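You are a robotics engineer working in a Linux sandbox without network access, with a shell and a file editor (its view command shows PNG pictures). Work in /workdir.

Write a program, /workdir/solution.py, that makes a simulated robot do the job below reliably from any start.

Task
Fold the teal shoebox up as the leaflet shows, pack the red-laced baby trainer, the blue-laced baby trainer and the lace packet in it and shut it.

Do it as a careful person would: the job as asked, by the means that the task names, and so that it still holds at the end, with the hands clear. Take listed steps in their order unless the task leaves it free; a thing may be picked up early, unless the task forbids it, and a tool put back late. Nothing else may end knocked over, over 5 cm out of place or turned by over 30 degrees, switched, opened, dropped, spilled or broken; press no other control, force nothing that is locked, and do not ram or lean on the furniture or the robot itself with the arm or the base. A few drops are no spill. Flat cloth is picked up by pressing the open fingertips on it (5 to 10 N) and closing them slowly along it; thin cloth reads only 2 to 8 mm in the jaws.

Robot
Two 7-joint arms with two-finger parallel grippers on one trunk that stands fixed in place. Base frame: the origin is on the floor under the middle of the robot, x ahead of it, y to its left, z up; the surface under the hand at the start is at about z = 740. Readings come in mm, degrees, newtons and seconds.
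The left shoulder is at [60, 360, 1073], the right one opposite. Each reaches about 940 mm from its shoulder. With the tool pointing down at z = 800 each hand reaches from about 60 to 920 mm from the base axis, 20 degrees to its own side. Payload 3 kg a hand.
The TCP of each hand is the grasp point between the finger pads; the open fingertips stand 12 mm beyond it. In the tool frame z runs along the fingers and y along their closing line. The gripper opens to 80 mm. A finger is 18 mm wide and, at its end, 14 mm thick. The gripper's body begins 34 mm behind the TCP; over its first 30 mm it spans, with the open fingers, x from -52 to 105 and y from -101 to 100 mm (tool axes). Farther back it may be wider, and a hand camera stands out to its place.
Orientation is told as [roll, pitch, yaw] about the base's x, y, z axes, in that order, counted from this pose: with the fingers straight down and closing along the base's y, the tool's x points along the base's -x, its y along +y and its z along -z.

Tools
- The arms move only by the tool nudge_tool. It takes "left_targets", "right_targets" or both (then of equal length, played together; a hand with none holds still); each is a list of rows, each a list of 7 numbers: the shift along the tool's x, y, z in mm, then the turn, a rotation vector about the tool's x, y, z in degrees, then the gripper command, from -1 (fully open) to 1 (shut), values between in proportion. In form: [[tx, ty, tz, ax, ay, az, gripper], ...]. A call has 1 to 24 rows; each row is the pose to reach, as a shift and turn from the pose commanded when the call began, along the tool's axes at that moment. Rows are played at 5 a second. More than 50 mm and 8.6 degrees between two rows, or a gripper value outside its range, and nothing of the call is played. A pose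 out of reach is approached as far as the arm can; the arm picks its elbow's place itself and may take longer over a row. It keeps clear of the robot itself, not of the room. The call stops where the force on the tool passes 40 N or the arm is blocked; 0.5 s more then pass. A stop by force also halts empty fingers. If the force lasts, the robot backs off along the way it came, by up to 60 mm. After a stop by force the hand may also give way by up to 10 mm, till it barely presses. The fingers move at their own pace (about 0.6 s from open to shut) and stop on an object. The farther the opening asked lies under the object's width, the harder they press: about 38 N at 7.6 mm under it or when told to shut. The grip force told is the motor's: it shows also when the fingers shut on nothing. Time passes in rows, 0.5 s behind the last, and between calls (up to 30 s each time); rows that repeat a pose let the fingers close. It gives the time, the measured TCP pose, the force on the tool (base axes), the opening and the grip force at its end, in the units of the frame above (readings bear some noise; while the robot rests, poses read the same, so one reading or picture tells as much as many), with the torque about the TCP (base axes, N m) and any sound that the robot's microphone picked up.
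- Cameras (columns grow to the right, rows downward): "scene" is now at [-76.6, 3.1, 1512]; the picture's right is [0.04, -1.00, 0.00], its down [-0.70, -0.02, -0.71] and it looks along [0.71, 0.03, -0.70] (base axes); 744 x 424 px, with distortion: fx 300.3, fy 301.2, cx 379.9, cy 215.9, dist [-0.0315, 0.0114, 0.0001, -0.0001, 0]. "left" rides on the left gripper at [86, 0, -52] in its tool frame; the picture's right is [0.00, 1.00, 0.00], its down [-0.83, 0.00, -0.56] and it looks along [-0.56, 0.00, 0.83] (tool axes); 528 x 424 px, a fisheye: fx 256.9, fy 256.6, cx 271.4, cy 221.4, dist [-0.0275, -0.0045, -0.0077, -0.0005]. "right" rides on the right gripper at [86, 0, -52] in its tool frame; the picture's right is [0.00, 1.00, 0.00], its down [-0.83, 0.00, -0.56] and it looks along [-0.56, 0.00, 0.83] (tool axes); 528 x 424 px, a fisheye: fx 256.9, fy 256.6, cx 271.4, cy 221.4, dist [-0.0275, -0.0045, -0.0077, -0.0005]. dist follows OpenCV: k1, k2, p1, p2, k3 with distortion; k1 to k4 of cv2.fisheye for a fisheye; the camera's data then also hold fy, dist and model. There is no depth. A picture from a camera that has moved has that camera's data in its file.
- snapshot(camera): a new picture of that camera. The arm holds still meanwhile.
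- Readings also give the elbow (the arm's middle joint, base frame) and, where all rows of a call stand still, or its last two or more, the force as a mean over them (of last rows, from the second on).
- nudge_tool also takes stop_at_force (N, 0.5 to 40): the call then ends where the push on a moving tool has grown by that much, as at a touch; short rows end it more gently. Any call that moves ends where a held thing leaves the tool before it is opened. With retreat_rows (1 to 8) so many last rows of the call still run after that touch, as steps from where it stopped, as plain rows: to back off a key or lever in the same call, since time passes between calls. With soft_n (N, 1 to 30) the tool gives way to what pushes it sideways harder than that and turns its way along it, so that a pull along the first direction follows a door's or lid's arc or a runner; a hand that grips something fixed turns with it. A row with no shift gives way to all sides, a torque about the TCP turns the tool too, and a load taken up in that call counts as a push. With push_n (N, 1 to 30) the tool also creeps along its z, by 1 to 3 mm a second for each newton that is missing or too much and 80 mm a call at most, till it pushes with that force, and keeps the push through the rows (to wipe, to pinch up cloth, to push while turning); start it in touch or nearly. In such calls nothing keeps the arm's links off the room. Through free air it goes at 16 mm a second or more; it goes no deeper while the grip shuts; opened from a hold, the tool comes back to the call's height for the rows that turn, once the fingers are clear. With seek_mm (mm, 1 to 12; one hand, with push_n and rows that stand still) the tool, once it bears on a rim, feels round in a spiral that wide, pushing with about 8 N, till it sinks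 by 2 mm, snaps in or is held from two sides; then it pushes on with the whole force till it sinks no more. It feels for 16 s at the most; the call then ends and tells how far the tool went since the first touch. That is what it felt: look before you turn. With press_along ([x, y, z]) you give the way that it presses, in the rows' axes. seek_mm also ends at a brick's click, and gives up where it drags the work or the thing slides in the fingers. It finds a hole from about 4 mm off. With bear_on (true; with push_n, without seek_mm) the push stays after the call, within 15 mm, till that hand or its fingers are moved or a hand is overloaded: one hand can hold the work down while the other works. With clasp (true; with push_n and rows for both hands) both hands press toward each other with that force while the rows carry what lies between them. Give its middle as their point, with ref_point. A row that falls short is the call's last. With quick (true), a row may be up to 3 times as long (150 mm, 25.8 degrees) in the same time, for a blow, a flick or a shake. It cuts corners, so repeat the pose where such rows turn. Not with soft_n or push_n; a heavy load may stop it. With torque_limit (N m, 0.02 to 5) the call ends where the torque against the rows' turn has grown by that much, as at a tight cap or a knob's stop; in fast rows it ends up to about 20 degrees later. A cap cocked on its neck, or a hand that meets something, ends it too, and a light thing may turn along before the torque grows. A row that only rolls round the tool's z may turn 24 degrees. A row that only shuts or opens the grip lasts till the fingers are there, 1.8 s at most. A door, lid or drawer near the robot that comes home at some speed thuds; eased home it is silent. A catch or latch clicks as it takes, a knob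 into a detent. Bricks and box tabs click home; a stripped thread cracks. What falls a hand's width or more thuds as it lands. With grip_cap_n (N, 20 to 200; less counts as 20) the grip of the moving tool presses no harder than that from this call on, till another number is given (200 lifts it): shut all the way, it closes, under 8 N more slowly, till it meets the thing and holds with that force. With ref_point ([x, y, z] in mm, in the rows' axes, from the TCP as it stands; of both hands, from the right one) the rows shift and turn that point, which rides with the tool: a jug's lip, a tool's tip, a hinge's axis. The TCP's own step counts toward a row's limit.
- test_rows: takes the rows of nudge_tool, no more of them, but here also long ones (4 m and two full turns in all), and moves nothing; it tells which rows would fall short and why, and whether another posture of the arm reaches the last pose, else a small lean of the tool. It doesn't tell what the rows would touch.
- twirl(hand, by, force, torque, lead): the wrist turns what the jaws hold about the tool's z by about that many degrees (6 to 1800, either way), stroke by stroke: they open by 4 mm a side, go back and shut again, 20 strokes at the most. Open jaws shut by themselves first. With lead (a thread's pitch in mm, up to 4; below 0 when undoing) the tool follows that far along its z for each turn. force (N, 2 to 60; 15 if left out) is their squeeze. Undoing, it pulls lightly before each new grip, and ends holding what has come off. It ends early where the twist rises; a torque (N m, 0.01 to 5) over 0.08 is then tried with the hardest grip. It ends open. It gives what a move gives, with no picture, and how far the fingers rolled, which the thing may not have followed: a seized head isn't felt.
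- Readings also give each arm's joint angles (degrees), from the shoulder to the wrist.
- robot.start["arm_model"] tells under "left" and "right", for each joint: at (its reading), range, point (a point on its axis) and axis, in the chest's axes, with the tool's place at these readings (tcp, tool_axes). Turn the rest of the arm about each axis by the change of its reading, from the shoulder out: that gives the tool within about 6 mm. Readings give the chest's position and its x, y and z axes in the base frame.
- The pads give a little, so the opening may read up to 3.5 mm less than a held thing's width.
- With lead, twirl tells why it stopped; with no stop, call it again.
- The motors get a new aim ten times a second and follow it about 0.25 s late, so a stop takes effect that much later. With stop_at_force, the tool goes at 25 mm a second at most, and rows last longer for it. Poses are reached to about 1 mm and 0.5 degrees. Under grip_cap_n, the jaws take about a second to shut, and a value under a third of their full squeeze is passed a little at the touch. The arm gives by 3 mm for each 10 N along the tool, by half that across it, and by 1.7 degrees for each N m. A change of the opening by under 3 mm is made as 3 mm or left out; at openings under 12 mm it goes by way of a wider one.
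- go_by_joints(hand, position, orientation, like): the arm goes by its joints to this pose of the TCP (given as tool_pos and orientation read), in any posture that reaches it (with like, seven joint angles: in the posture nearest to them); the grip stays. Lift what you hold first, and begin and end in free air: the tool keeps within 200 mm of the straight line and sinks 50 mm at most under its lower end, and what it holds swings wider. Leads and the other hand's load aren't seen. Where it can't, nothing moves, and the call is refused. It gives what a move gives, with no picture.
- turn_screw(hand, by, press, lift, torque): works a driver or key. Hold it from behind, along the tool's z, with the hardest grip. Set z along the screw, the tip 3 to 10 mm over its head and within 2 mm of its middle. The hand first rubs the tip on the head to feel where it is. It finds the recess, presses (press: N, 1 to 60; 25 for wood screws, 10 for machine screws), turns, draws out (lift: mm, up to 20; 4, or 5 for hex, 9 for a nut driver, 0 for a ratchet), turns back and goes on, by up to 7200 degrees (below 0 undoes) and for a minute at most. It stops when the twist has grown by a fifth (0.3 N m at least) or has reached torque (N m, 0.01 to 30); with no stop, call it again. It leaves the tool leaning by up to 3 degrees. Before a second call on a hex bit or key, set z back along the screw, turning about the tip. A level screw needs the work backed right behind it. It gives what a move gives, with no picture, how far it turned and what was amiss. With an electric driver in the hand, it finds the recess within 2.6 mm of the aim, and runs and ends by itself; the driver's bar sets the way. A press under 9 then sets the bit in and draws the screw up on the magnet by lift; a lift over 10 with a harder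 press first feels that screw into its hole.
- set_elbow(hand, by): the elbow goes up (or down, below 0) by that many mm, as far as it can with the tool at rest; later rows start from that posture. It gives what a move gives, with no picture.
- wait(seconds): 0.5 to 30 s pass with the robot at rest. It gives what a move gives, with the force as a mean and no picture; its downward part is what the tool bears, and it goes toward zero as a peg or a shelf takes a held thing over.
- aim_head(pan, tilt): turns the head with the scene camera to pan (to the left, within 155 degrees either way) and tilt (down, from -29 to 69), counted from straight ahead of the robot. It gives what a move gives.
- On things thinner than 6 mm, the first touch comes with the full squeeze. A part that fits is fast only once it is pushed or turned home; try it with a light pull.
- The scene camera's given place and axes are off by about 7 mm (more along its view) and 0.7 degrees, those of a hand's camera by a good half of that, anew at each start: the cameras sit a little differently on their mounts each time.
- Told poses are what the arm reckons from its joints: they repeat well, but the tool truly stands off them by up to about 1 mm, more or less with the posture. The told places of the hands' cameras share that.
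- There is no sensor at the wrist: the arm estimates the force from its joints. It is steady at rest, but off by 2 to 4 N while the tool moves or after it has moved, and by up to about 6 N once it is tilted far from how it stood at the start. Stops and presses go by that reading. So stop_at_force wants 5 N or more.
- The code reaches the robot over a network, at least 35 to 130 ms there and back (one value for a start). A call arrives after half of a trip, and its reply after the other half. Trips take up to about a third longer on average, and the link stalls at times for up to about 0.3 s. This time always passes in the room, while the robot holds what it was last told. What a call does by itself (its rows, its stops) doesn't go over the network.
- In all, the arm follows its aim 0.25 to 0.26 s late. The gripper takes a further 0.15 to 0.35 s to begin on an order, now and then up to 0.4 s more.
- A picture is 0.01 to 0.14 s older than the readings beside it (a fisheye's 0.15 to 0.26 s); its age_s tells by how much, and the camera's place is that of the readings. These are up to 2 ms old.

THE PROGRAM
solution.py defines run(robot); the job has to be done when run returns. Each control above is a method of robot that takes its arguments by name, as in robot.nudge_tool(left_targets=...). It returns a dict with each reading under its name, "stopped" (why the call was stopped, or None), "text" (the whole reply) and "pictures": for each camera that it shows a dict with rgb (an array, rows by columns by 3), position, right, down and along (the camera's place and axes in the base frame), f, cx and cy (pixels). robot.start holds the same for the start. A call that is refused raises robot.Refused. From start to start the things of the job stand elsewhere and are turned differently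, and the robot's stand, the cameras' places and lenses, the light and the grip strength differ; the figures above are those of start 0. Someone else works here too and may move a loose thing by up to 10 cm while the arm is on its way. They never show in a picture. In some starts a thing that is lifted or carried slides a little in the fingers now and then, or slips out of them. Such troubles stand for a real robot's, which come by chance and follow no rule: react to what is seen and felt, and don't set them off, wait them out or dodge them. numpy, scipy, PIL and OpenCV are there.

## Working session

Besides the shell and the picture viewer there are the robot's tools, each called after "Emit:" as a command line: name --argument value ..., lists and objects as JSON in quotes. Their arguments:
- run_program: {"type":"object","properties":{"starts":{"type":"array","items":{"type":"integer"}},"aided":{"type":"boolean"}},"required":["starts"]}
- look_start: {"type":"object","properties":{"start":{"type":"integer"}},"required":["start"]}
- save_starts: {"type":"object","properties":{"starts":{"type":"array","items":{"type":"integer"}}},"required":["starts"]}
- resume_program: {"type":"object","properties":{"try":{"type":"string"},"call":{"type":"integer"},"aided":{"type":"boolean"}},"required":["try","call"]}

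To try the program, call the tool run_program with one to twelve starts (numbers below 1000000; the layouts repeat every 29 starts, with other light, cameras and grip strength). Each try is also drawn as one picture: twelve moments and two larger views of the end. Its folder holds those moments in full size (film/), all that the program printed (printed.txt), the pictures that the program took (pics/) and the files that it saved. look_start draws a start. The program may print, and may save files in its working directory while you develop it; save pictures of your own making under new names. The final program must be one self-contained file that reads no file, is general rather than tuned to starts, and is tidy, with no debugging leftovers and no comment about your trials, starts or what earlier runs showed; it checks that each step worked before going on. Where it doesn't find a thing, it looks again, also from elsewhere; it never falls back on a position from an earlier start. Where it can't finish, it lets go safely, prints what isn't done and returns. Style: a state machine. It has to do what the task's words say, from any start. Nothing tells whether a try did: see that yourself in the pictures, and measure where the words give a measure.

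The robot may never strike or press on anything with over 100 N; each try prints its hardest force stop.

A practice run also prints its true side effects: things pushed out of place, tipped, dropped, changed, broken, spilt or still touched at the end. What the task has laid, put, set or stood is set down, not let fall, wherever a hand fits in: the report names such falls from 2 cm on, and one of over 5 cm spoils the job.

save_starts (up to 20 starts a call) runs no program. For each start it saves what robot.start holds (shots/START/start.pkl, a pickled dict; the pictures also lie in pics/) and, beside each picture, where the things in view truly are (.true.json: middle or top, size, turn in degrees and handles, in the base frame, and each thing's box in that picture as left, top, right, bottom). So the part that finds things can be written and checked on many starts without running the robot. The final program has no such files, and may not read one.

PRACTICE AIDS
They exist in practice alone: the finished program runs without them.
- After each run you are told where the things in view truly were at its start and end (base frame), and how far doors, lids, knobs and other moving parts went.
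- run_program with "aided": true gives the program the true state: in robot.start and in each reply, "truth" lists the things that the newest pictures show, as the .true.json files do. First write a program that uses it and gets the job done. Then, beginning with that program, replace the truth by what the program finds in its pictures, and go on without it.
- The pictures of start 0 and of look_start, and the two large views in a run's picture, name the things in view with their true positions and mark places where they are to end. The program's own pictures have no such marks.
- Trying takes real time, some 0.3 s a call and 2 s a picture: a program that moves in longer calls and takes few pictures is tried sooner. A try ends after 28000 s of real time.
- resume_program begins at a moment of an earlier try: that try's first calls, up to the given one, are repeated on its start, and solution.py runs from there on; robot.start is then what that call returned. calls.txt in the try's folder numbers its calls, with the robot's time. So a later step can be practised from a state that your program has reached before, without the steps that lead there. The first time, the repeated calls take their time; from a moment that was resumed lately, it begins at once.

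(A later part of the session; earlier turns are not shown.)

```bash
cd /workdir && cat src/00*.py src/10_geom.py src/15_box.py src/20_arms.py
```

```text
import cv2
import numpy as np
from scipy.spatial.transform import Rotation

HANDS = ("left", "right")
OTHER = {"left": "right", "right": "left"}
UP = np.array([0.0, 0.0, 1.0])
TIP = 12.2          # fingertips beyond the TCP
FINGER = 12.4       # thickness of a fingertip
CARD = 1.6
BOARD = 746.0       # height of the board that the things lie on


class Trouble(Exception):
    """A step did not go as it should."""


def turn(axis, degrees):
    axis = np.asarray(axis, float)
    return Rotation.from_rotvec(axis / np.linalg.norm(axis) * np.radians(degrees)).as_matrix()


def wrap(degrees, period=360.0):
    return (degrees + period / 2) % period - period / 2


def heading(degrees):
    return np.array([np.cos(np.radians(degrees)), np.sin(np.radians(degrees)), 0.0])


def attitude(camera, toward=0.0, lean=0.0):
    """Tool axes: fingers down, the camera's side at heading `camera`, the wrist leaning `toward`."""
    return turn(heading(toward + 90), lean) @ turn(UP, camera) @ np.diag([1.0, -1.0, -1.0])


DOWN = attitude(-90)


def foremost(axes, direction, gap=0.0, finger=0):
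    """The point (tool frame) that leads in `direction`, of both fingertips or of one (finger = 1 or -1)."""
    faces = (finger * gap / 2 if finger else -gap / 2 - FINGER, (finger or 1) * (gap / 2 + FINGER))
    corners = np.array([(x, y, TIP) for x in (-9, 9) for y in faces])
    ahead = axes.T @ np.asarray(direction, float) / np.linalg.norm(direction)
    reach = corners @ ahead
    middle = np.average(corners, axis=0, weights=np.exp((reach - reach.max()) / 5))
    return middle + ahead * (reach.max() - middle @ ahead)


class Frame:
    """A level frame on the board. With mirror = -1 its first axis is reversed."""

    def __init__(self, origin, yaw, mirror=1):
        self.origin = np.array(origin, float)
        self.yaw = wrap(float(yaw))
        self.mirror = mirror
        self.axes = turn(UP, yaw) @ np.diag([mirror, 1.0, 1.0])

    def __call__(self, point):
        return self.origin + np.asarray(point, float) @ self.axes.T

    def local(self, point):
        return (np.asarray(point, float) - self.origin) @ self.axes

    def side(self, hand):
        """The frame whose first axis points to that hand's side."""
        return Frame(self.origin, self.yaw, 1 if hand == "right" else -1)

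    def way(self, point, axes, gap=None, step=8.0, part=(0, 0, 0)):
        """A waypoint that puts `part` of the tool at `point`, both given in this frame."""
        position = self(np.asarray(point, float) - axes @ np.asarray(part, float))
        return Way(position, self.axes @ axes @ np.diag([1.0, self.mirror, 1.0]), gap, step)

    def touch(self, point, axes, direction, gap=0.0, step=8.0, finger=0):
        """A waypoint that puts the fingertip leading in `direction` at `point`."""
        return self.way(point, axes, gap, step, foremost(axes, direction, gap, finger))


class Way:
    """A waypoint of the TCP; None keeps what was before. `step` is the travel of one row in mm."""

    def __init__(self, position=None, axes=None, gap=None, step=40.0):
        self.position, self.axes, self.gap, self.step = position, axes, gap, step


def mirrored(outline):
    return [(-u, v) for u, v in outline][::-1]


def box_panels():
    """name: (parent, point on the crease, its axis, outline), flat, u to the right and v to the lid."""
    ear = [(83, 57.5), (136, 57.5), (136, 95), (112, 109), (83, 111)]
    panels = {
        "base": (None, None, None, [(-85.5, -56), (85.5, -56), (85.5, 56), (-85.5, 56)]),
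        "front": ("base", (0, -56), (-1, 0),
                  [(-83, -113), (-10, -113), (-7, -106), (0, -103), (7, -106), (10, -113), (83, -113),
                   (83, -56), (-83, -56)]),
        "back": ("base", (0, 56), (1, 0), [(-83, 56), (83, 56), (83, 113), (-83, 113)]),
        "lid": ("back", (0, 113), (1, 0),
                [(-78.5, 113), (78.5, 113), (78.5, 218), (73.5, 222.5), (-73.5, 222.5), (-78.5, 218)]),
        "tuck": ("lid", (0, 222.5), (1, 0),
                 [(-73.5, 222.5), (73.5, 222.5), (73, 255), (67, 269), (54, 275), (-54, 275), (-67, 269), (-73, 255)]),
    }
    for side, sign in (("R", 1), ("L", -1)):
        for name, parent, crease, outline in (
                ("fe", "front", 83, [(u, -v) for u, v in ear][::-1]),
                ("be", "back", 83, ear),
                ("out", "base", 85.5, [(85.5, -56), (142.5, -56), (142.5, 56), (85.5, 56)]),
                ("top", side + "out", 142.5, [(142.5, -54), (147.7, -54), (147.7, 54), (142.5, 54)]),
                ("in", side + "top", 147.7, [(147.7, -54), (204, -51), (204, 51), (147.7, 54)]),
                ("wing", "lid", 78.5,
                 [(78.5, 114), (88, 116), (100, 124), (112, 137), (127, 162), (127, 200), (78.5, 218)])):
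            panels[side + name] = (parent, (crease * sign, 0), (0, -sign), outline if sign > 0 else mirrored(outline))
    return panels


PANELS = box_panels()


def placements(folds):
    """Rotation and shift of every panel for the given crease angles."""
    placed = {"base": (np.eye(3), np.zeros(3))}
    for name, (parent, point, axis, _) in PANELS.items():
        if parent:
            bend, point = turn((*axis, 0), folds.get(name, 0.0)), np.array([*point, CARD / 2])
            axes, shift = placed[parent]
            placed[name] = (axes @ bend, axes @ (point - bend @ point) + shift)
    return placed


def spot(folds, name, u, v, w=0.0):
    """Where the point (u, v, w) of a panel lies, and the normal of the panel's inner face."""
    axes, shift = placements(folds)[name]
    return axes @ np.array([u, v, w], float) + shift, axes[:, 2]


def blend(first, second, share):
    twist = Rotation.from_matrix(first.T @ second).as_rotvec()
    return first @ Rotation.from_rotvec(twist * np.clip(share, 0, 1)).as_matrix()


class Arms:
    """Plays waypoints as rows and keeps track of the commanded poses."""

    def __init__(self, robot):
        self.robot = robot
        self.reading = robot.start
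        self.chains = {hand: Chain(robot.start["arm_model"][hand], np.array(robot.start["chest position"]))
                       for hand in HANDS}
        self.aim = {}
        self.clicks = 0
        self.laden = None
        self.opening = {hand: self.gap(hand) for hand in HANDS}
        self.resync()

    def position(self, hand):
        return np.array(self.reading[hand + "_tool_pos"], float)

    def axes(self, hand):
        angles = self.reading[hand + "_orientation"]
        return Rotation.from_euler("xyz", angles, degrees=True).as_matrix() @ np.diag([-1.0, 1.0, -1.0])

    def gap(self, hand):
        return float(self.reading[hand + "_finger_gap"])

    def force(self, hand):
        return np.array(self.reading[hand + "_contact_force"], float)

    def resync(self, hands=HANDS):
        for hand in hands:
            self.aim[hand] = (self.position(hand), self.axes(hand))

    def miss(self, hand, pose=None):
        """How far the hand is off a pose, in shares of what counts as not reached. A loaded arm gives way."""
        position, axes = (pose or self.aim[hand])[:2]
        twist = Rotation.from_matrix(self.axes(hand).T @ axes).magnitude()
        slack = 1 + max(0, np.linalg.norm(self.force(hand)) - 8) / 12
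        return max(np.linalg.norm(self.position(hand) - position) / 13, np.degrees(twist) / 7) / slack

    def poses(self, hand, ways):
        (position, axes), gap = self.aim[hand], self.opening[hand]
        out = []
        for way in ways:
            goal = position if way.position is None else np.asarray(way.position, float)
            goal_axes = axes if way.axes is None else way.axes
            goal_gap = gap if way.gap is None else way.gap
            twist = Rotation.from_matrix(axes.T @ goal_axes).as_rotvec()
            count = int(max(1, np.ceil(np.linalg.norm(goal - position) / way.step),
                            np.ceil(np.degrees(np.linalg.norm(twist)) / min(8.0, 2 + way.step / 2))))
            for share in np.arange(1, count + 1) / count:
                out.append((position + (goal - position) * share,
                            axes @ Rotation.from_rotvec(twist * share).as_matrix(), goal_gap))
            position, axes, gap = goal, goal_axes, goal_gap
        return out

    def rows(self, hand, poses):
        origin, basis = self.aim[hand]
        return [[*(basis.T @ (position - origin)).tolist(),
                 *np.degrees(Rotation.from_matrix(basis.T @ axes).as_rotvec()).tolist(),
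                 float(np.clip(1 - gap / 40, -1, 1))] for position, axes, gap in poses]

    def play(self, part, options):
        """Play {hand: poses} in one call. The number of rows that are still to be played."""
        rows = {hand + "_targets": self.rows(hand, path) for hand, path in part.items()}
        self.reading = self.robot.nudge_tool(**rows, **options)
        self.clicks += self.reading["text"].count("click")
        for hand, path in part.items():
            self.aim[hand], self.opening[hand] = path[-1][:2], path[-1][2]
        if not self.reading["stopped"] and all(self.miss(hand) < 1 for hand in part):
            return 0
        self.resync(HANDS if self.reading["stopped"] else part)
        away = sum(np.array([self.miss(hand, pose) for pose in path]) for hand, path in part.items())
        return len(away) - int(np.argmin(away))

    def move(self, paths, **options):
        """Play {hand: waypoints}. True if a touch that was asked for ended the move."""
        poses = {hand: self.poses(hand, ways) for hand, ways in paths.items()}
        length = max(map(len, poses.values()))
        first = shortfalls = 0
        while first < length:
            last = min(first + 24, length)
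            left = self.play({hand: (path + path[-1:] * length)[first:last] for hand, path in poses.items()}, options)
            stopped = self.reading["stopped"] or ""
            if "left the tool" in stopped:
                if self.laden:
                    self.laden = None
                    raise Trouble("the thing has slipped out of the fingers")
            elif stopped:
                if "stop_at_force" in options:
                    return True
                raise Trouble(f"the arm was stopped: {stopped}")
            shortfalls += left > 0
            if shortfalls > 2:
                raise Trouble("an arm does not reach its pose")
            first = last - left
        return False

    def turning(self, hand, way):
        """Waypoints that lead the upright hand to `way`, turning the way round that its wrist allows, or None."""
        position, axes = self.aim[hand]
        camera, goal = (np.degrees(np.arctan2(a[1, 0], a[0, 0])) for a in (axes, way.axes))
        short = wrap(goal - camera)
        for twist in (short, short - np.copysign(360, short)):
            ways = [Way(position + (way.position - position) * share, attitude(camera + twist * share), way.gap, way.step)
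                    for share in np.linspace(0, 1, int(abs(twist) / 32) + 2)[1:]]
            angles = self.reading[hand + "_joint angles"]
            for each in ways:
                angles = None if angles is None else self.chains[hand].solve(each, angles, 5)
            if angles is not None:
                return ways
        return None

    def swing(self, hand, way, posture):
        """Go through free air by the joints, so that the arm ends near `posture`."""
        angles = Rotation.from_matrix(way.axes @ np.diag([-1.0, 1.0, -1.0])).as_euler("xyz", degrees=True)
        for swivel in (0, 5, -5, 12, -12):
            like = self.chains[hand].solve(way, posture + swivel * np.array([-1, 0, 1, 0, 0, 0, 0]))
            if like is None:
                continue
            try:
                self.reading = self.robot.go_by_joints(hand=hand, position=way.position.tolist(),
                                                       orientation=angles.tolist(), like=like.tolist())
            except self.robot.Refused:
                continue
            self.resync(HANDS if self.reading["stopped"] else (hand,))
            if self.reading["stopped"]:
                raise Trouble(f"the arm was stopped: {self.reading['stopped']}")
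            break
        self.go(hand, way)

    def go(self, hand, *ways, **options):
        return self.move({hand: ways}, **options)

    def shift(self, hand, offset, step=8.0, gap=None):
        return Way(self.aim[hand][0] + np.asarray(offset, float), None, gap, step)

    def wait(self, seconds=0.5):
        self.reading = self.robot.wait(seconds=seconds)cat: 'src/00*.py': No such file or directory
```

```bash
cd /workdir && cat src/40_moves.py
```

```text
DRAG_SPOTS = [(176, 0), (-176, 0), (40, -84), (-40, -84), (30, 248), (-30, 248),
              (101, 175), (-101, 175), (108, -80), (-108, -80)]
BESIDE = (240, -40, 200)
AISLE = 3.0         # the packet lies so far to the right, as the left wing, held longer, leans in more


class Moves:
    """The hands' moves on the box. Points are given in its frame, mirrored for the left hand where they use side()."""

    def __init__(self, arms):
        self.arms = arms

    def press(self, hand, box, point, axes, posture, gap=0.0):
        """Hold the card down with the fingertips."""
        arms, point = self.arms, np.array([*point, CARD])
        arms.swing(hand, box.touch(point + 110 * UP, axes, -UP, gap, 40), posture)
        arms.go(hand, box.touch(point + 6 * UP, axes, -UP, gap, 22), box.touch(point - 3 * UP, axes, -UP, gap, 4))
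        self.bear(hand, 25)

    def bear(self, hand, force):
        """Sink the hand, which is about in touch, till it bears down with that force."""
        arms = self.arms
        for _ in range(4):
            lacking = force - arms.force(hand)[2]
            if abs(lacking) < 3:
                return
            arms.go(hand, arms.shift(hand, -UP * np.clip(lacking / 4.5, -3, 3.5)))

    def let_go(self, hand, box, away):
        arms = self.arms
        arms.go(hand, arms.shift(hand, 12 * UP), arms.shift(hand, box.axes @ away, 35))

    def stand_aside(self, hand, *places):
        """Take the raised hand out to its own side of those places."""
        outward = 1 if hand == "left" else -1
        x, y, _ = self.arms.aim[hand][0]
        y = outward * max(outward * y, *(outward * place.origin[1] + 250 for place in places))
        self.arms.go(hand, Way(np.array([x, y, BOARD + 265])))

    def stroke(self, box, goal, edge):
        """One drag of the flat blank toward `goal`, with a fingertip of each hand pressed on it."""
        arms = self.arms
        spots = [box((u, v, 0)) for u, v in DRAG_SPOTS]
        twist, travel = wrap(goal.yaw - box.yaw), goal(HUB) - box(HUB)

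        def slide(point, share):
            """The blank follows the fingertips by about 72 %."""
            arm = point - box(HUB)
            return (turn(UP, twist * share) @ arm - arm + travel * share) / 0.72

        share = min(1.0, 65 / max(np.linalg.norm(slide(point, 0.1)) * 10 for point in spots))
        spots = [p for p in spots if min(edge.local(p + k * slide(p, share))[0] for k in (0, 0.9)) > 15]
        ends = {"left": max(spots, key=lambda p: p[1]), "right": min(spots, key=lambda p: p[1])}
        drags = {hand: slide(point, share) for hand, point in ends.items()}
        facing = {"left": attitude(145, -35, 4), "right": attitude(215, 35, 4)}
        starts = {hand: ends[hand] - 0.15 * drags[hand] + CARD * UP - facing[hand] @ foremost(facing[hand], -UP)
                  for hand in HANDS}
        rows = np.ceil(max(map(np.linalg.norm, drags.values())) / 7)
        try:
            arms.move({hand: [Way(starts[hand] + 70 * UP, facing[hand], 0), Way(starts[hand] + 6 * UP, step=20),
                              Way(starts[hand] - 2.5 * UP, step=3)] for hand in HANDS})
            arms.move({hand: [arms.shift(hand, drags[hand], np.linalg.norm(drags[hand]) / rows + 0.01), Way()]
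                       for hand in HANDS})
        except Trouble as trouble:
            print(f"A stroke ends early: {trouble}.")
        arms.move({hand: [arms.shift(hand, 12 * UP, 4), arms.shift(hand, 210 * UP, 45, 80), Way()] for hand in HANDS})
        arms.resync()

    def fold_front(self, box):
        """Hook the front wall's end, which juts over the table's edge, and bend the wall well past upright."""
        arms = self.arms
        hook, push = attitude(-90, -90, 30), attitude(-90, -90, 25)
        under = (0, 0.7, 0.7)
        arms.swing("right", box.touch((-80, -130, 70), hook, under), (25, 0, 0, 158, 82, 24, -136))
        self.press("left", box, (25, 20), attitude(70, 70, 24), (-20, 45, 55, 128, -30, 22, -60))

        def along(angle):
            point, normal = spot({"front": angle}, "front", -66, -100)
            return box.touch(point, blend(hook, push, (angle - 50) / 40), normal)

        lift = [box.touch(spot({"front": angle}, "front", -80, -113)[0] + (0, 7, -12), hook, under, step=6)
                for angle in range(0, 61, 10)]
        arms.go("right", box.touch((-80, -130, 10), hook, under, step=25), box.touch((-80, -130, -17), hook, under),
                box.touch((-80, -106, -17), hook, under, step=5), *lift, *map(along, (*range(70, 121, 10), 125)))
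        arms.go("right", *map(along, range(115, 59, -10)), box.touch((-66, -115, 40), push, (0, 1, 0)),
                box.way((0, -170, 150), push, step=30))
        self.let_go("left", box, (40, 150, 150))

    def fold_back(self, box):
        """Hook the tuck's jutting corner, swing the lid over and bend the back wall till it stays upright."""
        arms = self.arms

        def at(u, v, w, lean, step=10.0):
            return box.touch((u, v, w), attitude(90, 90, lean), (0, -0.7, 0.7), step=step)

        def along(angle):
            point, normal = spot({"back": angle}, "back", np.interp(angle, (95, 130), (50, 20)), 102)
            return box.touch(point, attitude(90, 90, np.interp(angle, (95, 120), (42, 25))), normal)

        arms.swing("left", at(-73, 295, 70, 30, 40), (11, -3, 0, 163, 67, 30, -139))
        self.press("right", box, (186, 0), attitude(0, 0, 20), (7, 49, 27, 80, -11, 72, -146), gap=60)
        arms.go("left", at(-73, 292, 10, 30, 25), at(-73, 292, -17, 30), at(-73, 266, -17, 30, 5), at(-73, 263, 15, 35, 6),
                at(-68, 250, 45, 52))
        arms.go("left", at(-35, 243, 62, 50), at(0, 235, 76, 55), at(55, 212, 98, 65), at(55, 182, 108, 69),
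                at(55, 146, 112, 70), at(55, 100, 90, 63), at(55, 72, 66, 52), along(95),
                *map(along, (*range(105, 146, 10), 152)))
        for _ in range(6):
            above = arms.position("left")[2] - along(160).position[2]
            if above < 0.7 or arms.force("left")[2] > 28:
                break
            arms.go("left", arms.shift("left", -UP * min(3, 1.5 * above)))
        arms.go("left", *map(along, range(150, 89, -10)), at(50, 95, 52, 45), at(50, 160, 130, 30, 30),
                at(50, 230, 220, 10, 40))
        self.let_go("right", box, (30, -120, 200))

    @staticmethod
    def holding(box, hand, lift=0.0, gap=0.0, step=8.0, out=0.0, roll=0.0):
        """The pose in which that hand pinches the front wall near its own end; `roll` tips the box over that end."""
        tip, pivot = turn((0, 1, 0), roll), np.array([85.5, 0, 0])
        point = pivot + tip @ (np.array([55, -56 - out, 43 + lift]) - pivot)
        return box.side(hand).way(point, tip @ attitude(0, 0, 26), gap, step)

    def pinch_front(self, hand, box):
        arms = self.arms
        posture = (30, 30, 0, 120, 15, 48, -160) if box.yaw > -45 else (35, 10, -8, 143, 62, 30, -100)
        arms.swing(hand, self.holding(box, hand, 90, 60, 40, 45), posture)
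        arms.go(hand, self.holding(box, hand, 35, 60, 25, 18), self.holding(box, hand, -4, 60, 10, 14),
                self.holding(box, hand, 0, 14, 3, 1), self.holding(box, hand), Way(), Way(), grip_cap_n=200)
        if not 0.6 < arms.gap(hand) < 6:
            raise Trouble("the front wall is not between the fingers")

    def leave_front(self, hand, box):
        self.arms.go(hand, self.holding(box, hand, 0, 56, 8, 10), Way(), self.holding(box, hand, 40, 56, 15, 16),
                     box.side(hand).way((200, -90, 190), attitude(0), 56, 40))

    def carry(self, box, goal):
        """Slide the box by its front wall."""
        travel, twist = goal.origin - box.origin, wrap(goal.yaw - box.yaw)
        self.stand_aside("left", box, goal)
        self.pinch_front("right", box)
        self.arms.go("right", *(self.holding(Frame(box.origin + travel * min(1, 2 * share), box.yaw + twist * share),
                                             "right", step=14) for share in np.linspace(0, 1, 13)[1:]))
        self.leave_front("right", goal)

    def slide(self, hand, box, goal):
        """Slide the folded box by the top of a side wall, over what is packed in it."""
        def at(frame, w, gap, step):
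            return frame.side(hand).way((83, -20, w), DOWN, gap, step)

        self.stand_aside(OTHER[hand], box, goal)
        self.arms.go(hand, box.side(hand).way((200, -40, 265), DOWN, step=40), box.side(hand).way((200, -40, 110), DOWN, 30, 40),
                     at(box, 85, 30, 25), at(box, 53, 30, 10), at(box, 53, 0, 10), Way(), Way(), grip_cap_n=200)
        self.arms.go(hand, at(goal, 53, 0, 10), Way(), Way(gap=30), Way(), at(goal, 85, 30, 12),
                     goal.side(hand).way(BESIDE, DOWN, step=40))

    def fold_ears(self, hand, box):
        """Sweep the back ear round with one finger; sweep the front ear round and squeeze it on its wall."""
        arms, side, holder = self.arms, box.side(hand), OTHER[hand]

        def tip(u, v, w, camera, lean, gap, step=8.0, toward=0):
            return side.way((u, v, w), attitude(camera, toward, lean), gap, step, (0, -gap / 2, TIP))

        arms.swing(hand, tip(200, 88, 110, 0, 32, 80, toward=-18), (-5, 15, 12, 135, 58, 40, -125))
        self.press(holder, box.side(holder), (184, 0), attitude(0, 0, 6), (0, 20, 25, 128, -10, 30, -65), gap=60)
        arms.go(hand, tip(175, 88, 36, 0, 32, 80, 25, -18), tip(128, 86, 30, 0, 32, 80, 10, -18),
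                tip(129, 70, 15, 0, 29, 80), tip(127, 46, 14, 0, 29, 80), tip(117, 30, 15, -10, 29, 60))
        arms.go(hand, tip(105, 21, 17, -40, 26, 50), tip(92, 19, 20, -70, 18, 50), tip(74, 20, 22, -85, 8, 50),
                tip(56, 29, 21, -90, 0, 50), tip(49, 46, 21, -90, 0, 50))
        arms.go(hand, tip(46, 26, 22, -90, 0, 50), tip(42, 6, 26, -90, 0, 50), tip(45, -20, 85, -90, 0, 50, 20),
                tip(120, -80, 90, -40, 15, 70, 30), tip(134, -115, 75, 0, 30, 70, 30), tip(132, -112, 18, 0, 30, 70, 20),
                tip(126, -56, 18, 0, 30, 70))
        arms.go(hand, tip(114, -38, 18, 0, 30, 70), tip(96, -28, 22, 0, 25, 70), tip(77, -26, 26, 0, 18, 55),
                tip(60, -31, 27, 0, 12, 45))
        arms.go(hand, tip(56, -42, 26, 0, 12, 28, 4), tip(55, -52, 24, 0, 12, 14, 4), tip(55, -56, 24, 0, 12, 6, 3), Way())
        arms.go(hand, tip(54, -45, 24, 0, 12, 50), Way(), tip(50, -45, 85, 0, 12, 50, 15), tip(200, -40, 170, 0, 20, 50, 40))
        self.let_go(holder, box.side(holder), (40, -30, 170))

    def right_back_wall(self, hand, box):
        """Stand the back wall up by pushing the lid's wing from behind."""
        arms, side = self.arms, box.side(hand)

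        def tip(u, v, w, step=10.0):
            return side.way((u, v, w), attitude(0, 0, 33), 0, step, (0, 0, TIP))

        arms.swing(hand, tip(200, 160, 130), (-5, 15, 12, 135, 58, 40, -125))
        arms.go(hand, tip(112, 150, 108, 20), tip(112, 110, 115), tip(112, 52, 116))
        arms.go(hand, tip(112, 115, 116), tip(200, 115, 130, 25))

    def roll_side(self, hand, box):
        """With the box tipped by the other hand, hook the side flap, raise it and roll it over the ears."""
        arms, side, holder = self.arms, box.side(hand), OTHER[hand]

        def lower(u, w, step=8.0):
            return side.way((u, 0, w), attitude(-90, 0, 35), 80, step, (0, -40, TIP))

        def upper(u, w, step=8.0):
            return side.way((u, 0, w), attitude(-90, 0, 25), 48, step, (0, 24 + FINGER, TIP))

        def over(outer, inner, lean, gap, step=8.0):
            point, normal = spot({"Rout": outer, "Rtop": inner / 2, "Rin": inner / 2}, "Rin", 185.7, 0)
            return side.touch(point, attitude(-90, 0, lean), normal, gap, step, 1)

        arms.swing(hand, lower(270, 130), (-20, 12, 38, 143, 48, 34, -42))
        arms.go(holder, self.holding(box, holder, roll=10, step=2))
        arms.go(hand, lower(228, 50, 25), lower(222, 23), lower(190, 23))
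        arms.move({holder: [self.holding(box, holder, step=1)], hand: [lower(184, 27, 1.5)]})
        arms.go(hand, lower(172, 48), lower(155, 66), lower(120, 88), lower(79, 90), lower(52, 78))
        arms.go(hand, lower(79, 92, 15), lower(120, 92, 15), lower(160, 92, 15), lower(185, 125, 20),
                upper(185, 130, 25), upper(175, 75, 20))
        arms.go(hand, upper(135, 82), over(60, 38, 25, 48), over(75, 50, 25, 48), over(90, 70, 25, 48))
        arms.go(hand, over(91, 90, 25, 48), over(91, 110, 22, 46), over(90, 125, 17, 40, 3), over(90, 140, 12, 32, 3))

    def lock_side(self, hand, box):
        """Close the jaws to the double wall's thickness, so that its tabs meet their slots, and press it home with the palm."""
        arms, side = self.arms, box.side(hand)
        arms.go(hand, side.way((76, 0, 36), attitude(-90, 0, 8), 26, 2), side.way((76, 0, 30), attitude(-90, 0, 6), 26, 2),
                Way(), side.way((80, 0, 29), attitude(-90, 0, 3), 18, 5), grip_cap_n=200)
        for gap, hardest in ((7.5, 16), (7, 16), (8, 16), (7.5, 27), (6.5, 22), (8.5, 22), (7, 27)):
            arms.go(hand, side.way((83, 0, 29), DOWN, 14, 4), Way(gap=gap), Way(), Way())
            for _ in range(3):
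                if arms.gap(hand) > 10:
                    arms.go(hand, arms.shift(hand, 2 * UP, gap=0), Way(), Way())
            try:
                arms.go(hand, side.way((83, 0, 25), DOWN, step=1.5))
                for force in range(6, hardest + 1, 5):
                    if arms.clicks < 2:
                        self.bear(hand, force)
            except Trouble as trouble:
                print(f"A push on the wall ends early: {trouble}.")
            arms.go(hand, side.way((83, 0, 25), DOWN, step=4), Way(gap=16), Way())
            if arms.clicks >= 2:
                arms.go(hand, side.way((83, 0, 90), DOWN, 24, 15), side.way(BESIDE, attitude(-60), step=40))
                return
        raise Trouble("the tabs have not clicked")

    def spread_trainers(self, hand, box, between):
        """Make room for the packet by opening the jaws between the trainers."""
        arms, side = self.arms, box.side(hand)
        arms.go(hand, side.way((200, -40, 265), DOWN, 0, 40), side.way((200, -40, 110), DOWN, 0, 40),
                box.way((between, -12, 110), DOWN, 0, 30), box.way((between, -12, 55), DOWN, 0, 15), grip_cap_n=200)
        if arms.go(hand, box.way((between, -12, 31), DOWN, 0, 4), stop_at_force=10):
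            raise Trouble("there is no room between the trainers")
        arms.go(hand, box.way((AISLE, -12, 31), DOWN, 0, 4), *(Way(gap=gap) for gap in range(7, 36, 4)), Way(), Way(),
                Way(gap=22), Way())
        arms.go(hand, box.way((AISLE, -12, 110), DOWN, step=14), side.way(BESIDE, DOWN, step=40))

    def pinch_tuck(self, hand, box):
        arms, side, axes = self.arms, box.side(hand), attitude(0, 0, 12)
        top = spot(box.folds, "tuck", 0, 264)[0]
        arms.swing(hand, side.way((15, top[1], 270), axes, 70), (25, 5, -5, 135, 10, 45, -60))
        arms.go(hand, side.way(top, axes, 70, 15), side.way((0, 56, 208), axes, 0, 3), Way(), Way(), Way(), grip_cap_n=200)
        if not 0.6 < arms.gap(hand) < 6:
            raise Trouble("the tuck is not between the fingers")

    def leave_tuck(self, hand):
        arms = self.arms
        arms.go(hand, Way(gap=70), Way(), arms.shift(hand, 60 * UP, 20))

    def fold_wing(self, hand, box):
        """Sweep the wing round with one finger and squeeze it flat on the lid. The hand keeps its hold."""
        arms, side, axes = self.arms, box.side(hand), attitude(0, 0, 70)

        def along(angle, gap=80):
            point, normal = spot({"back": 90, "Rwing": angle}, "Rwing", 78.5 + np.interp(angle, (90, 150), (38, 34)), 165)
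            return side.touch(point, axes, normal, gap, 10, 1)

        arms.go(hand, side.way((240, 90, 265), attitude(0), step=40))
        arms.swing(hand, side.way((210, 130, 150), axes, 80), (-20, 35, 35, 120, 70, 70, -120))
        arms.go(hand, side.way((125, 130, 112), axes, 80, 25), *map(along, range(0, 151, 15)))
        arms.go(hand, along(158, 50), side.way((58, 58, 112), axes, 22, 5), side.way((56, 55, 112), axes, 0, 3),
                Way(), Way(), Way(), grip_cap_n=200)
        if not 3 < arms.gap(hand) < 12:
            raise Trouble("the wing is not folded")

    def leave_wing(self, hand, box):
        side, axes = box.side(hand), attitude(0, 0, 70)
        self.arms.go(hand, Way(gap=80), side.way((58, 40, 112), axes, step=8), side.way((75, 30, 118), axes, step=8),
                     side.way((130, 30, 135), axes, step=15), side.way((230, 30, 200), attitude(0, 0, 35), step=35))

    def fold_tuck(self, hand, box):
        """Sweep the tuck forward with the front finger and take the lid's ridge between the jaws."""
        arms, side, axes = self.arms, box.side(hand), attitude(0)

        def along(angle, gap=80):
            point, normal = spot({"back": 90, "tuck": angle}, "tuck", 10, 262.5)
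            return side.touch(point, axes, normal, gap, 10, 1)

        arms.swing(hand, side.way((40, 135, 270), axes, 80), (25, 5, -5, 135, 10, 45, -60))
        arms.go(hand, side.way((10, 130, 218), axes, 80, 25), *map(along, (*range(0, 91, 15), 100)),
                along(100, 65), along(100, 50), Way())

    @staticmethod
    def on_lid(hand, box, lid, gap, step=4.0):
        """The pose in which the back fingertip lies on the lid."""
        point = spot({"back": 90, "lid": lid}, "lid", 10, 163, CARD)[0]
        return box.side(hand).way(point, attitude(0), gap, step, (0, -gap / 2, TIP))

    def lower_lid(self, hand, box):
        """Carry the lid half way down by its ridge."""
        side = box.side(hand)

        def astride(lid, gap):
            ridge = spot({"back": 90, "lid": lid}, "lid", 10, 222.5)[0]
            behind, ahead = np.tan(np.radians(lid)), np.tan(np.radians(65 - lid))
            depth = (gap - 3) / (behind + ahead)
            return side.way(ridge + (0, depth * (behind - ahead) / 2, TIP + 1 - depth), attitude(0), gap)

        self.arms.go(hand, astride(3, 44), *(astride(lid, 40) for lid in (8, 15, 22, 30, 38)), astride(44, 46), astride(50, 52))

    def tuck_in(self, hand, box, gap):
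        """Lead the tuck's edge past the front wall's rim. False if the lid does not give way."""
        arms, last = self.arms, self.on_lid(hand, box, 66, gap, 3)
        arms.go(hand, self.on_lid(hand, box, 55, gap), last)
        return arms.position(hand)[2] < last.position[2] + 3.5

    def press_lid(self, hand, box):
        arms = self.arms
        arms.go(hand, *(self.on_lid(hand, box, 66, gap) for gap in (58, 64, 70, 70)))
        arms.go(hand, *(self.on_lid(hand, box, lid, 70) for lid in (74, 80, 85)), self.on_lid(hand, box, 89, 70, 2))
        self.bear(hand, 12)
        arms.go(hand, arms.shift(hand, 15 * UP), arms.shift(hand, 130 * UP, 25), box.side(hand).way(BESIDE, attitude(0), 80, 35))

    def withdraw(self):
        """Draw the hands back along their fingers and raise them; one that pinches the card goes last."""
        arms = self.arms
        arms.resync()
        for hand in sorted(HANDS, key=lambda hand: 0.6 < arms.gap(hand) < 6):
            if arms.position(hand)[2] < BOARD + 250:
                gap = 70 if 0.6 < arms.gap(hand) < 20 else arms.gap(hand)
                arms.go(hand, Way(gap=gap), Way(), Way(), arms.shift(hand, -70 * arms.axes(hand)[:, 2], 12))
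                x, y, z = arms.aim[hand][0]
                outward = 60 if hand == "left" else -60
                arms.go(hand, Way(np.array([x, y + outward / 2, max(z, BOARD + 130)]), step=20),
                        Way(np.array([max(x, 420), y + outward, BOARD + 265]), step=30))
```

```bash
cd /workdir && cat src/50_job.py src/60_run.py
```

```text
SIDE = {"left": "L", "right": "R"}
GRIP = -20          # the goods are taken this far behind their middle


class Job:
    """The states of the job. Each acts on the box as last seen, and ends with a look that checks its work."""

    def __init__(self, robot):
        self.arms = Arms(robot)
        self.eyes = Eyes(robot, self.arms)
        self.moves = Moves(self.arms)
        self.box = None
        self.goods = []         # those that lie on the board
        self.places = {}        # where across the box the packed ones lie
        self.aims = {}          # the creases being worked on, and the angles they are to have

    def look(self, at=None, hands=HANDS):
        """Find the box, expected `at` a place, with the creases being worked on folded or not."""
        at = at or self.box
        before = Box(at.origin, at.yaw, {**dict.fromkeys(self.aims, 0), **self.box.folds})
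        self.box = self.eyes.box(*([before.changed(**self.aims)] if self.aims else []), before, hands=hands)

    def check(self, slack=25):
        """Look whether the creases being worked on are folded."""
        self.look()
        for name, angle in self.aims.items():
            if self.box.folds[name] < angle - slack:
                raise Trouble(f"the crease '{name}' is not folded far enough")
        self.aims = {}

    def angle(self, crease):
        return self.box.folds.get(crease, 0)

    def spots(self, aheads, asides):
        """Places for the box with its front to the robot, the preferred ones first."""
        edge = self.eyes.edge
        return [Frame(edge((ahead, aside, 0)), edge.yaw - 90) for aside in asides for ahead in aheads]

    @staticmethod
    def room(place, low, high, goods):
        """How far the goods are from the rectangle `low` to `high` of that place; below zero if they are in it."""
        points = place.local(np.vstack([good.points() for good in goods] or [np.full((1, 3), 1e4)]))[:, :2]
        beyond = np.maximum(np.array(low) - points, points - high)
        return (np.linalg.norm(np.maximum(beyond, 0), axis=1) + np.minimum(beyond.max(1), 0)).min()

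    def roomy(self, places, low, high, clear, goods=None):
        """The first place whose rectangle is `clear` mm off the goods, else the roomiest."""
        return max(places, key=lambda place: min(clear, self.room(place, low, high, goods or self.goods)))

    def at(self, goal, near, straight):
        return np.linalg.norm(self.box.origin - goal.origin) < near and abs(wrap(self.box.yaw - goal.yaw)) < straight

    def bring(self, goal, near=18, straight=5):
        """Carry the box by its front wall, unless it stands there already."""
        if not self.at(goal, near, straight):
            if not -125 < wrap(self.box.yaw) < 25:
                raise Trouble("the box's front wall is out of reach")
            self.moves.carry(self.box, goal)
            self.look(goal)
            if not self.at(goal, near, straight):
                raise Trouble("the box has not come along")

    def drag(self, goal_for, near, straight):
        """Drag the flat blank stroke by stroke, with a look after each."""
        for _ in range(25):
            goal = goal_for(self.box)
            if np.linalg.norm(goal(HUB) - self.box(HUB)) < near and abs(wrap(goal.yaw - self.box.yaw)) < straight:
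                return
            self.moves.stroke(self.box, goal, self.eyes.edge)
            views = [self.eyes.view(hand) for hand in HANDS]
            self.box = self.eyes.best([self.box.centred(views)], views)
        raise Trouble("the blank does not follow the fingertips")

    def over_edge(self):
        """The place where the blank's left side juts over the table's edge, so that a finger gets under it."""
        return Frame(self.eyes.edge((32, -30, 0)), self.eyes.edge.yaw)

    def survey(self):
        self.box = self.eyes.survey()
        self.goods = self.eyes.goods()
        self.look()

    def front_wall(self):
        goal = self.over_edge()
        if self.angle("front") > 40:
            return self.check()
        if abs(wrap(self.box.yaw - goal.yaw)) > 12:
            hub = self.roomy(self.spots((135, 120, 105), (0, -25, 25, -50, 50)), (0, 0), (0, 0), 245).origin

            def about(yaw):
                return Frame(hub - turn(UP, yaw) @ HUB, yaw)

            self.drag(lambda now: about(now.yaw), 25, 180)
            self.drag(lambda now: about(goal.yaw), 40, 8)
        self.drag(lambda now: goal, 3.5, 1.2)
        self.look()
        if not self.at(goal, 8, 2.5):
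            raise Trouble("the blank is not at the table's edge")
        self.aims = dict(front=65)
        self.moves.fold_front(self.box)
        self.check()

    def back_wall(self):
        self.bring(self.over_edge(), 7, 2.5)
        self.aims = dict(back=84, lid=2, tuck=8, Lbe=-12, Rbe=-12)
        self.moves.fold_back(self.box)
        self.check()

    def ears(self, hand):
        self.bring(self.roomy(self.spots((105, 90), (100, 75, 50, 25)), (-205, -130), (205, 120), 10))
        self.aims = {"front": 60, "back": 65, SIDE[hand] + "fe": 88, SIDE[hand] + "be": 86}
        self.moves.fold_ears(hand, self.box)
        self.check()

    def side_wall(self, hand):
        asides = (100, 75, 50) if hand == "right" else (-40, -20)
        places = self.spots((105, 90), asides)
        if self.at(places[0], 55, 5) and hand == "right":
            places.insert(0, self.box)
        self.bring(self.roomy(places, (-250, -62), (250 if hand == "right" else 100, 62), 10))
        self.moves.pinch_front(OTHER[hand], self.box)
        if self.angle("back") < 86 and hand == "right":
            self.moves.right_back_wall(hand, self.box)
        if self.angle(SIDE[hand] + "out") < 70:
            self.arms.clicks = 0
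        self.aims = {"front": 90, "back": 89, **{SIDE[hand] + name: 90 for name in ("fe", "be", "out", "top", "in")}}
        self.moves.roll_side(hand, self.box)
        self.moves.lock_side(hand, self.box)
        self.moves.leave_front(OTHER[hand], self.box)
        self.check()

    def outside(self, good):
        return np.any(abs(self.box.local(good.origin)[:2]) > (85, 56))

    def find(self, name):
        """The thing of that name on the board, looked for from several sides."""
        for lookout in ((290, 150, -90), (140, 80, -90), (330, 260, -90), (200, 200, 60)):
            self.goods = [good for good in self.eyes.goods(*lookout) if self.outside(good)]
            for wanted in aliases(name):
                for good in self.goods:
                    if good.name == wanted:
                        return Good(name, good.origin, good.yaw, good.roll)
        raise Trouble(f"the {name} is not to be seen")

    def passable(self, goal):
        """Whether the folded box can slide there without pushing one of the goods."""
        rooms = [self.room(Frame(origin, goal.yaw), (-87, -58), (87, 58), self.goods)
                 for origin in np.linspace(self.box.origin, goal.origin, 12)]
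        return min(rooms) > min(rooms[0], 8) - 2

    def make_room(self, good):
        """Slide the box so that the hand, turned any way over the thing, clears the upright lid."""
        ahead, aside, _ = self.eyes.edge.local(self.box.origin)
        places = [self.box] * int(65 < ahead < 150 and abs(aside) < 170 and abs(wrap(self.box.yaw + 90)) < 10)
        places += filter(self.passable, self.spots((105, 80, 130), (0, 35, -35, 70, -70, 100, -100, 150, -150)))
        goal = self.roomy(places or [self.box], (-127, -40), (127, 60), 105, [good])
        if goal is not self.box:
            self.moves.slide("left" if self.box.local(goal.origin)[0] < 0 else "right", self.box, goal)
            self.look(goal)

    def over(self, hand, good, height):
        """Waypoints that turn the hand over the thing, its camera on the side of the grip, or as near so as it can."""
        ends = (0, 180) if good.name == PACKET else (0,)
        for askew in (0, 8, -8, 16, -16, 24, -24):
            for end in sorted(ends, key=lambda end: abs(wrap(good.yaw + end + 90))):
                turned = Good(good.name, good.origin, good.yaw + end, good.roll)
                ways = self.arms.turning(hand, turned.way((0, GRIP, height), attitude(askew - 90), 60, 30))
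                if ways:
                    return turned, ways
        raise Trouble(f"the {good.name} is out of reach")

    def take(self, hand, good):
        """Come down on the thing in steps, looking anew at each, and grip it."""
        arms, heights = self.arms, [265, 120, 62]
        for _ in range(8):
            good, ways = self.over(hand, good, heights[0])
            arms.go(hand, *ways, Way())
            seen = good if heights[0] == 265 else self.eyes.again(hand, good)
            if seen is None:
                raise Trouble(f"the {good.name} is no longer where it was")
            steady = np.linalg.norm(seen.origin - good.origin) < 12
            good = Good(good.name, seen.origin, seen.yaw, seen.roll)
            if steady and len(heights) == 1:
                break
            if not steady:
                arms.go(hand, Way(np.array([*arms.aim[hand][0][:2], BOARD + 120]), step=25))
                if np.linalg.norm(np.maximum(abs(self.box.local(good.origin)[:2] - (0, 10)) - (127, 50), 0)) < 125:
                    raise Trouble(f"the {good.name} has come too near the box")
            heights = heights[1:] if steady else [120, 62]
        else:
            raise Trouble(f"the {good.name} does not stay in its place")
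        height = 21 if good.name == PACKET or good.roll else 28.5
        good, ways = self.over(hand, good, 62)
        grip = Way(ways[-1].position - (62 - height) * UP, ways[-1].axes, step=5)
        if arms.go(hand, *ways, grip, stop_at_force=9):
            raise Trouble(f"the fingers have met the {good.name} too early")
        arms.go(hand, Way(gap=0), grip_cap_n=20)
        if not 12 < arms.gap(hand) < 46:
            raise Trouble(f"the {good.name} is not between the fingers")
        arms.laden = hand
        return Load(self.eyes, hand, good, good.way((0, GRIP, height), DOWN))

    def stage(self, hand):
        """A free spot on the board beside the box."""
        side = self.box.side(hand)
        places = [Frame(side((u, v, 0)), side.yaw) for u in (265, 320) for v in (-10, 60, 130)]
        return self.roomy(places, (-48, -60), (48, 60), 8)

    def release(self, hand, gap):
        self.arms.laden = None
        self.arms.go(hand, Way(gap=gap), Way(), Way(), grip_cap_n=200)

    def put_in(self, load):
        """Carry the thing, low over the board and round the lid, into the box."""
        arms, box, hand, name = self.arms, self.box, load.hand, load.good.name
        side, carried = box.side(hand), arms.aim[hand][0][2] - BOARD + 24
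        free = -np.sign(self.places[RED]) if name == BLUE else side.mirror
        opening = max(load.good.width + 7, arms.gap(hand) + 8)
        across = AISLE if name == PACKET else free * (54 - opening / 2)
        arms.go(hand, arms.shift(hand, 24 * UP, 8))
        if side.local(arms.aim[hand][0])[1] > 130:
            arms.go(hand, Way(side((265, 130, carried)), step=25))
        route = arms.turning(hand, side.way((265, -30, carried), DOWN, 0, 25))
        if not route:
            raise Trouble(f"the {name} cannot be turned toward the box")
        arms.go(hand, *route, Way())
        over = 70 - load.corners()[:, 2].min()
        arms.go(hand, side.way((170, GRIP - 2, over), DOWN, 0, 20), box.way((across, GRIP - 2, over), DOWN, 0, 20))
        corners = load.corners()
        along, sole = 2.5 - (corners[:, 1].min() + corners[:, 1].max()) / 2, corners[:, 2].min()
        if not arms.go(hand, box.way((across, along, over - 5), DOWN, 0, 4), box.way((across, along, 49 - sole), DOWN, 0, 4),
                       Way(), stop_at_force=8):
            load.corners()
        bottom = box.way((across, along, max(28, CARD - sole - 1)), DOWN, 0, 4)
        for _ in range(2):
            arms.go(hand, bottom, stop_at_force=7)
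            if arms.position(hand)[2] < bottom.position[2] + 6:
                break
        else:
            raise Trouble(f"the {name} does not go down into the box")
        self.release(hand, opening)
        arms.go(hand, box.way((across, along, 110), DOWN, step=14), side.way(BESIDE, DOWN, step=40))

    def lift_out(self, name, ends):
        """Take a thing that lies on the box or askew in it by its front part, and set it down on the board."""
        arms, (front, back) = self.arms, ends
        hand = "left" if front[0] < 0 else "right"
        side, point = self.box.side(hand), np.array([front[0], front[1] + 8, max(28, front[2] + 4)])
        axes = attitude(np.clip(wrap(np.degrees(np.arctan2(back[1] - front[1], back[0] - front[0])) - 90, 180), -30, 30) - 90)
        self.moves.stand_aside(OTHER[hand], self.box)
        arms.go(hand, side.way((200, -40, 265), DOWN, 44, 40), side.way((200, -40, 140), DOWN, 44, 40),
                self.box.way((*point[:2], 140), axes, 44, 30), self.box.way(point + 35 * UP, axes, 44, 20))
        arms.go(hand, self.box.way(point, axes, 44, 4), stop_at_force=10)
        arms.go(hand, Way(gap=0), grip_cap_n=20)
        arms.laden = hand
        self.let_go()
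        self.look()

    def packed(self, name):
        """Whether the last look showed the thing lying in its place: a trainer along a side, the packet between them."""
        ends = self.eyes.at_box(name, self.box)
        if ends is None:
            return False
        across, _, height = ends.T
        self.places[name] = across.mean()
        if name == PACKET:
            return max(abs(across - AISLE)) < 22 and max(height) < 32
        apart = name == RED or abs(self.places[BLUE] - self.places[RED]) > 55
        return apart and min(across * np.sign(across[0])) > 22 and np.ptp(across) < 22 and max(height) < 42

    def pack(self, name):
        if self.packed(name):
            return
        ends = self.eyes.at_box(name, self.box)
        if ends is not None:
            self.lift_out(name, ends)
        good = self.find(name)
        self.make_room(good)
        hand = "left" if self.box.local(good.origin)[0] < 0 else "right"
        self.moves.stand_aside(OTHER[hand], self.box)
        self.goods = [other for other in self.goods if np.linalg.norm(other.origin - good.origin) > 1]
        self.put_in(self.take(hand, good))
        self.look()
        if not self.packed(name):
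            raise Trouble(f"the {name} does not lie in its place")

    def spread(self):
        self.moves.stand_aside("left", self.box)
        self.moves.spread_trainers("right", self.box, (self.places[RED] + self.places[BLUE]) / 2)
        self.look()
        if not (self.packed(RED) and self.packed(BLUE)) or abs(self.places[RED] - self.places[BLUE]) < 80:
            raise Trouble("the trainers have not made room")

    def wings(self):
        """One hand holds the lid while the other folds a wing. The left one ends holding the lid by its wing."""
        moves, goal = self.moves, self.spots((105,), (0,))[0]
        if not self.at(goal, 45, 8):
            moves.slide("right", self.box, goal)
            self.look(goal)
        self.aims = dict(Lwing=100, Rwing=92)
        moves.stand_aside("left", self.box)
        moves.pinch_tuck("right", self.box)
        moves.fold_wing("left", self.box)
        moves.leave_tuck("right")
        moves.fold_wing("right", self.box)
        moves.leave_wing("right", self.box)
        self.box, self.aims = self.box.changed(Lwing=170, Rwing=92), {}
        self.look(hands=("right",))

    def glance(self, **folds):
        """Find the box with the left camera from where it is, and tell how far it has slid back."""
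        before = self.box
        self.box = before.changed(**folds).fitted([self.eyes.view("left")])
        return before.local(self.box.origin)[1]

    def lid(self):
        """Lower the lid by its ridge; a tuck that misses the box's inside is raised again and bent further."""
        moves = self.moves
        if self.angle("lid") > 84:
            return
        if self.angle("lid") > 15:
            raise Trouble("the lid has sprung back with its tuck outside")
        if self.arms.gap("left") > 30:
            moves.fold_wing("left", self.box)
        self.box, self.aims = self.box.changed(Lwing=100), dict(lid=89, tuck=90)
        moves.fold_tuck("right", self.box)
        moves.leave_wing("left", self.box)
        self.glance(lid=1, tuck=100)
        moves.lower_lid("right", self.box)
        for gap in (52, 48, 44):
            self.glance(lid=50, tuck=112)
            if moves.tuck_in("right", self.box, gap) and self.glance(lid=66, tuck=112) < 5:
                break
            self.arms.go("right", moves.on_lid("right", self.box, 50, gap))
        else:
            raise Trouble("the tuck does not go in")
        moves.press_lid("right", self.box)
        self.check(slack=5)

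    def let_go(self):
        """Set down what a hand still holds, and take both hands out of the way."""
        arms, hand = self.arms, self.arms.laden
        arms.resync()
        arms.laden = None
        if hand and arms.gap(hand) > 8:
            across, along, height = self.box.local(arms.position(hand))
            if abs(across) < 200 and along < 70:
                height = max(120, height + 25)
                arms.go(hand, Way(np.array([*arms.position(hand)[:2], BOARD + height]), step=12),
                        self.box.side(hand).way((200, GRIP - 5, height), DOWN, step=25),
                        self.stage(hand).way((0, GRIP, 85), DOWN, step=20))
            arms.go(hand, Way(np.array([*arms.aim[hand][0][:2], BOARD + 19]), step=5), stop_at_force=12)
            self.release(hand, 64)
        self.moves.withdraw()


STATES = [
    ("find the blank", Job.survey),
    ("raise the front wall", Job.front_wall),
    ("raise the back wall", Job.back_wall),
    ("fold the left ears in", lambda job: job.ears("left")),
    ("fold the right ears in", lambda job: job.ears("right")),
    ("roll and lock the right wall", lambda job: job.side_wall("right")),
    ("roll and lock the left wall", lambda job: job.side_wall("left")),
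    ("pack the red-laced trainer", lambda job: job.pack(RED)),
    ("pack the blue-laced trainer", lambda job: job.pack(BLUE)),
    ("make room between the trainers", Job.spread),
    ("pack the lace packet", lambda job: job.pack(PACKET)),
    ("fold the wings in", Job.wings),
    ("shut the lid", Job.lid),
]
ATTEMPTS = 5


def run(robot):
    job = Job(robot)
    state = failures = 0
    while state < len(STATES) and failures < ATTEMPTS:
        name, act = STATES[state]
        try:
            if failures:
                job.let_go()
                if job.box:
                    job.look()
            act(job)
            state, failures = state + 1, 0
        except (Trouble, robot.Refused) as trouble:
            print(f"Trying to {name}: {trouble}.")
            failures += 1
    if state == len(STATES):
        print("The box is folded, packed and shut.")
        return
    try:
        job.let_go()
    except (Trouble, robot.Refused) as trouble:
        print(f"Letting go: {trouble}.")
    print("Not done: " + "; ".join(name for name, _ in STATES[state:]) + ".")
```

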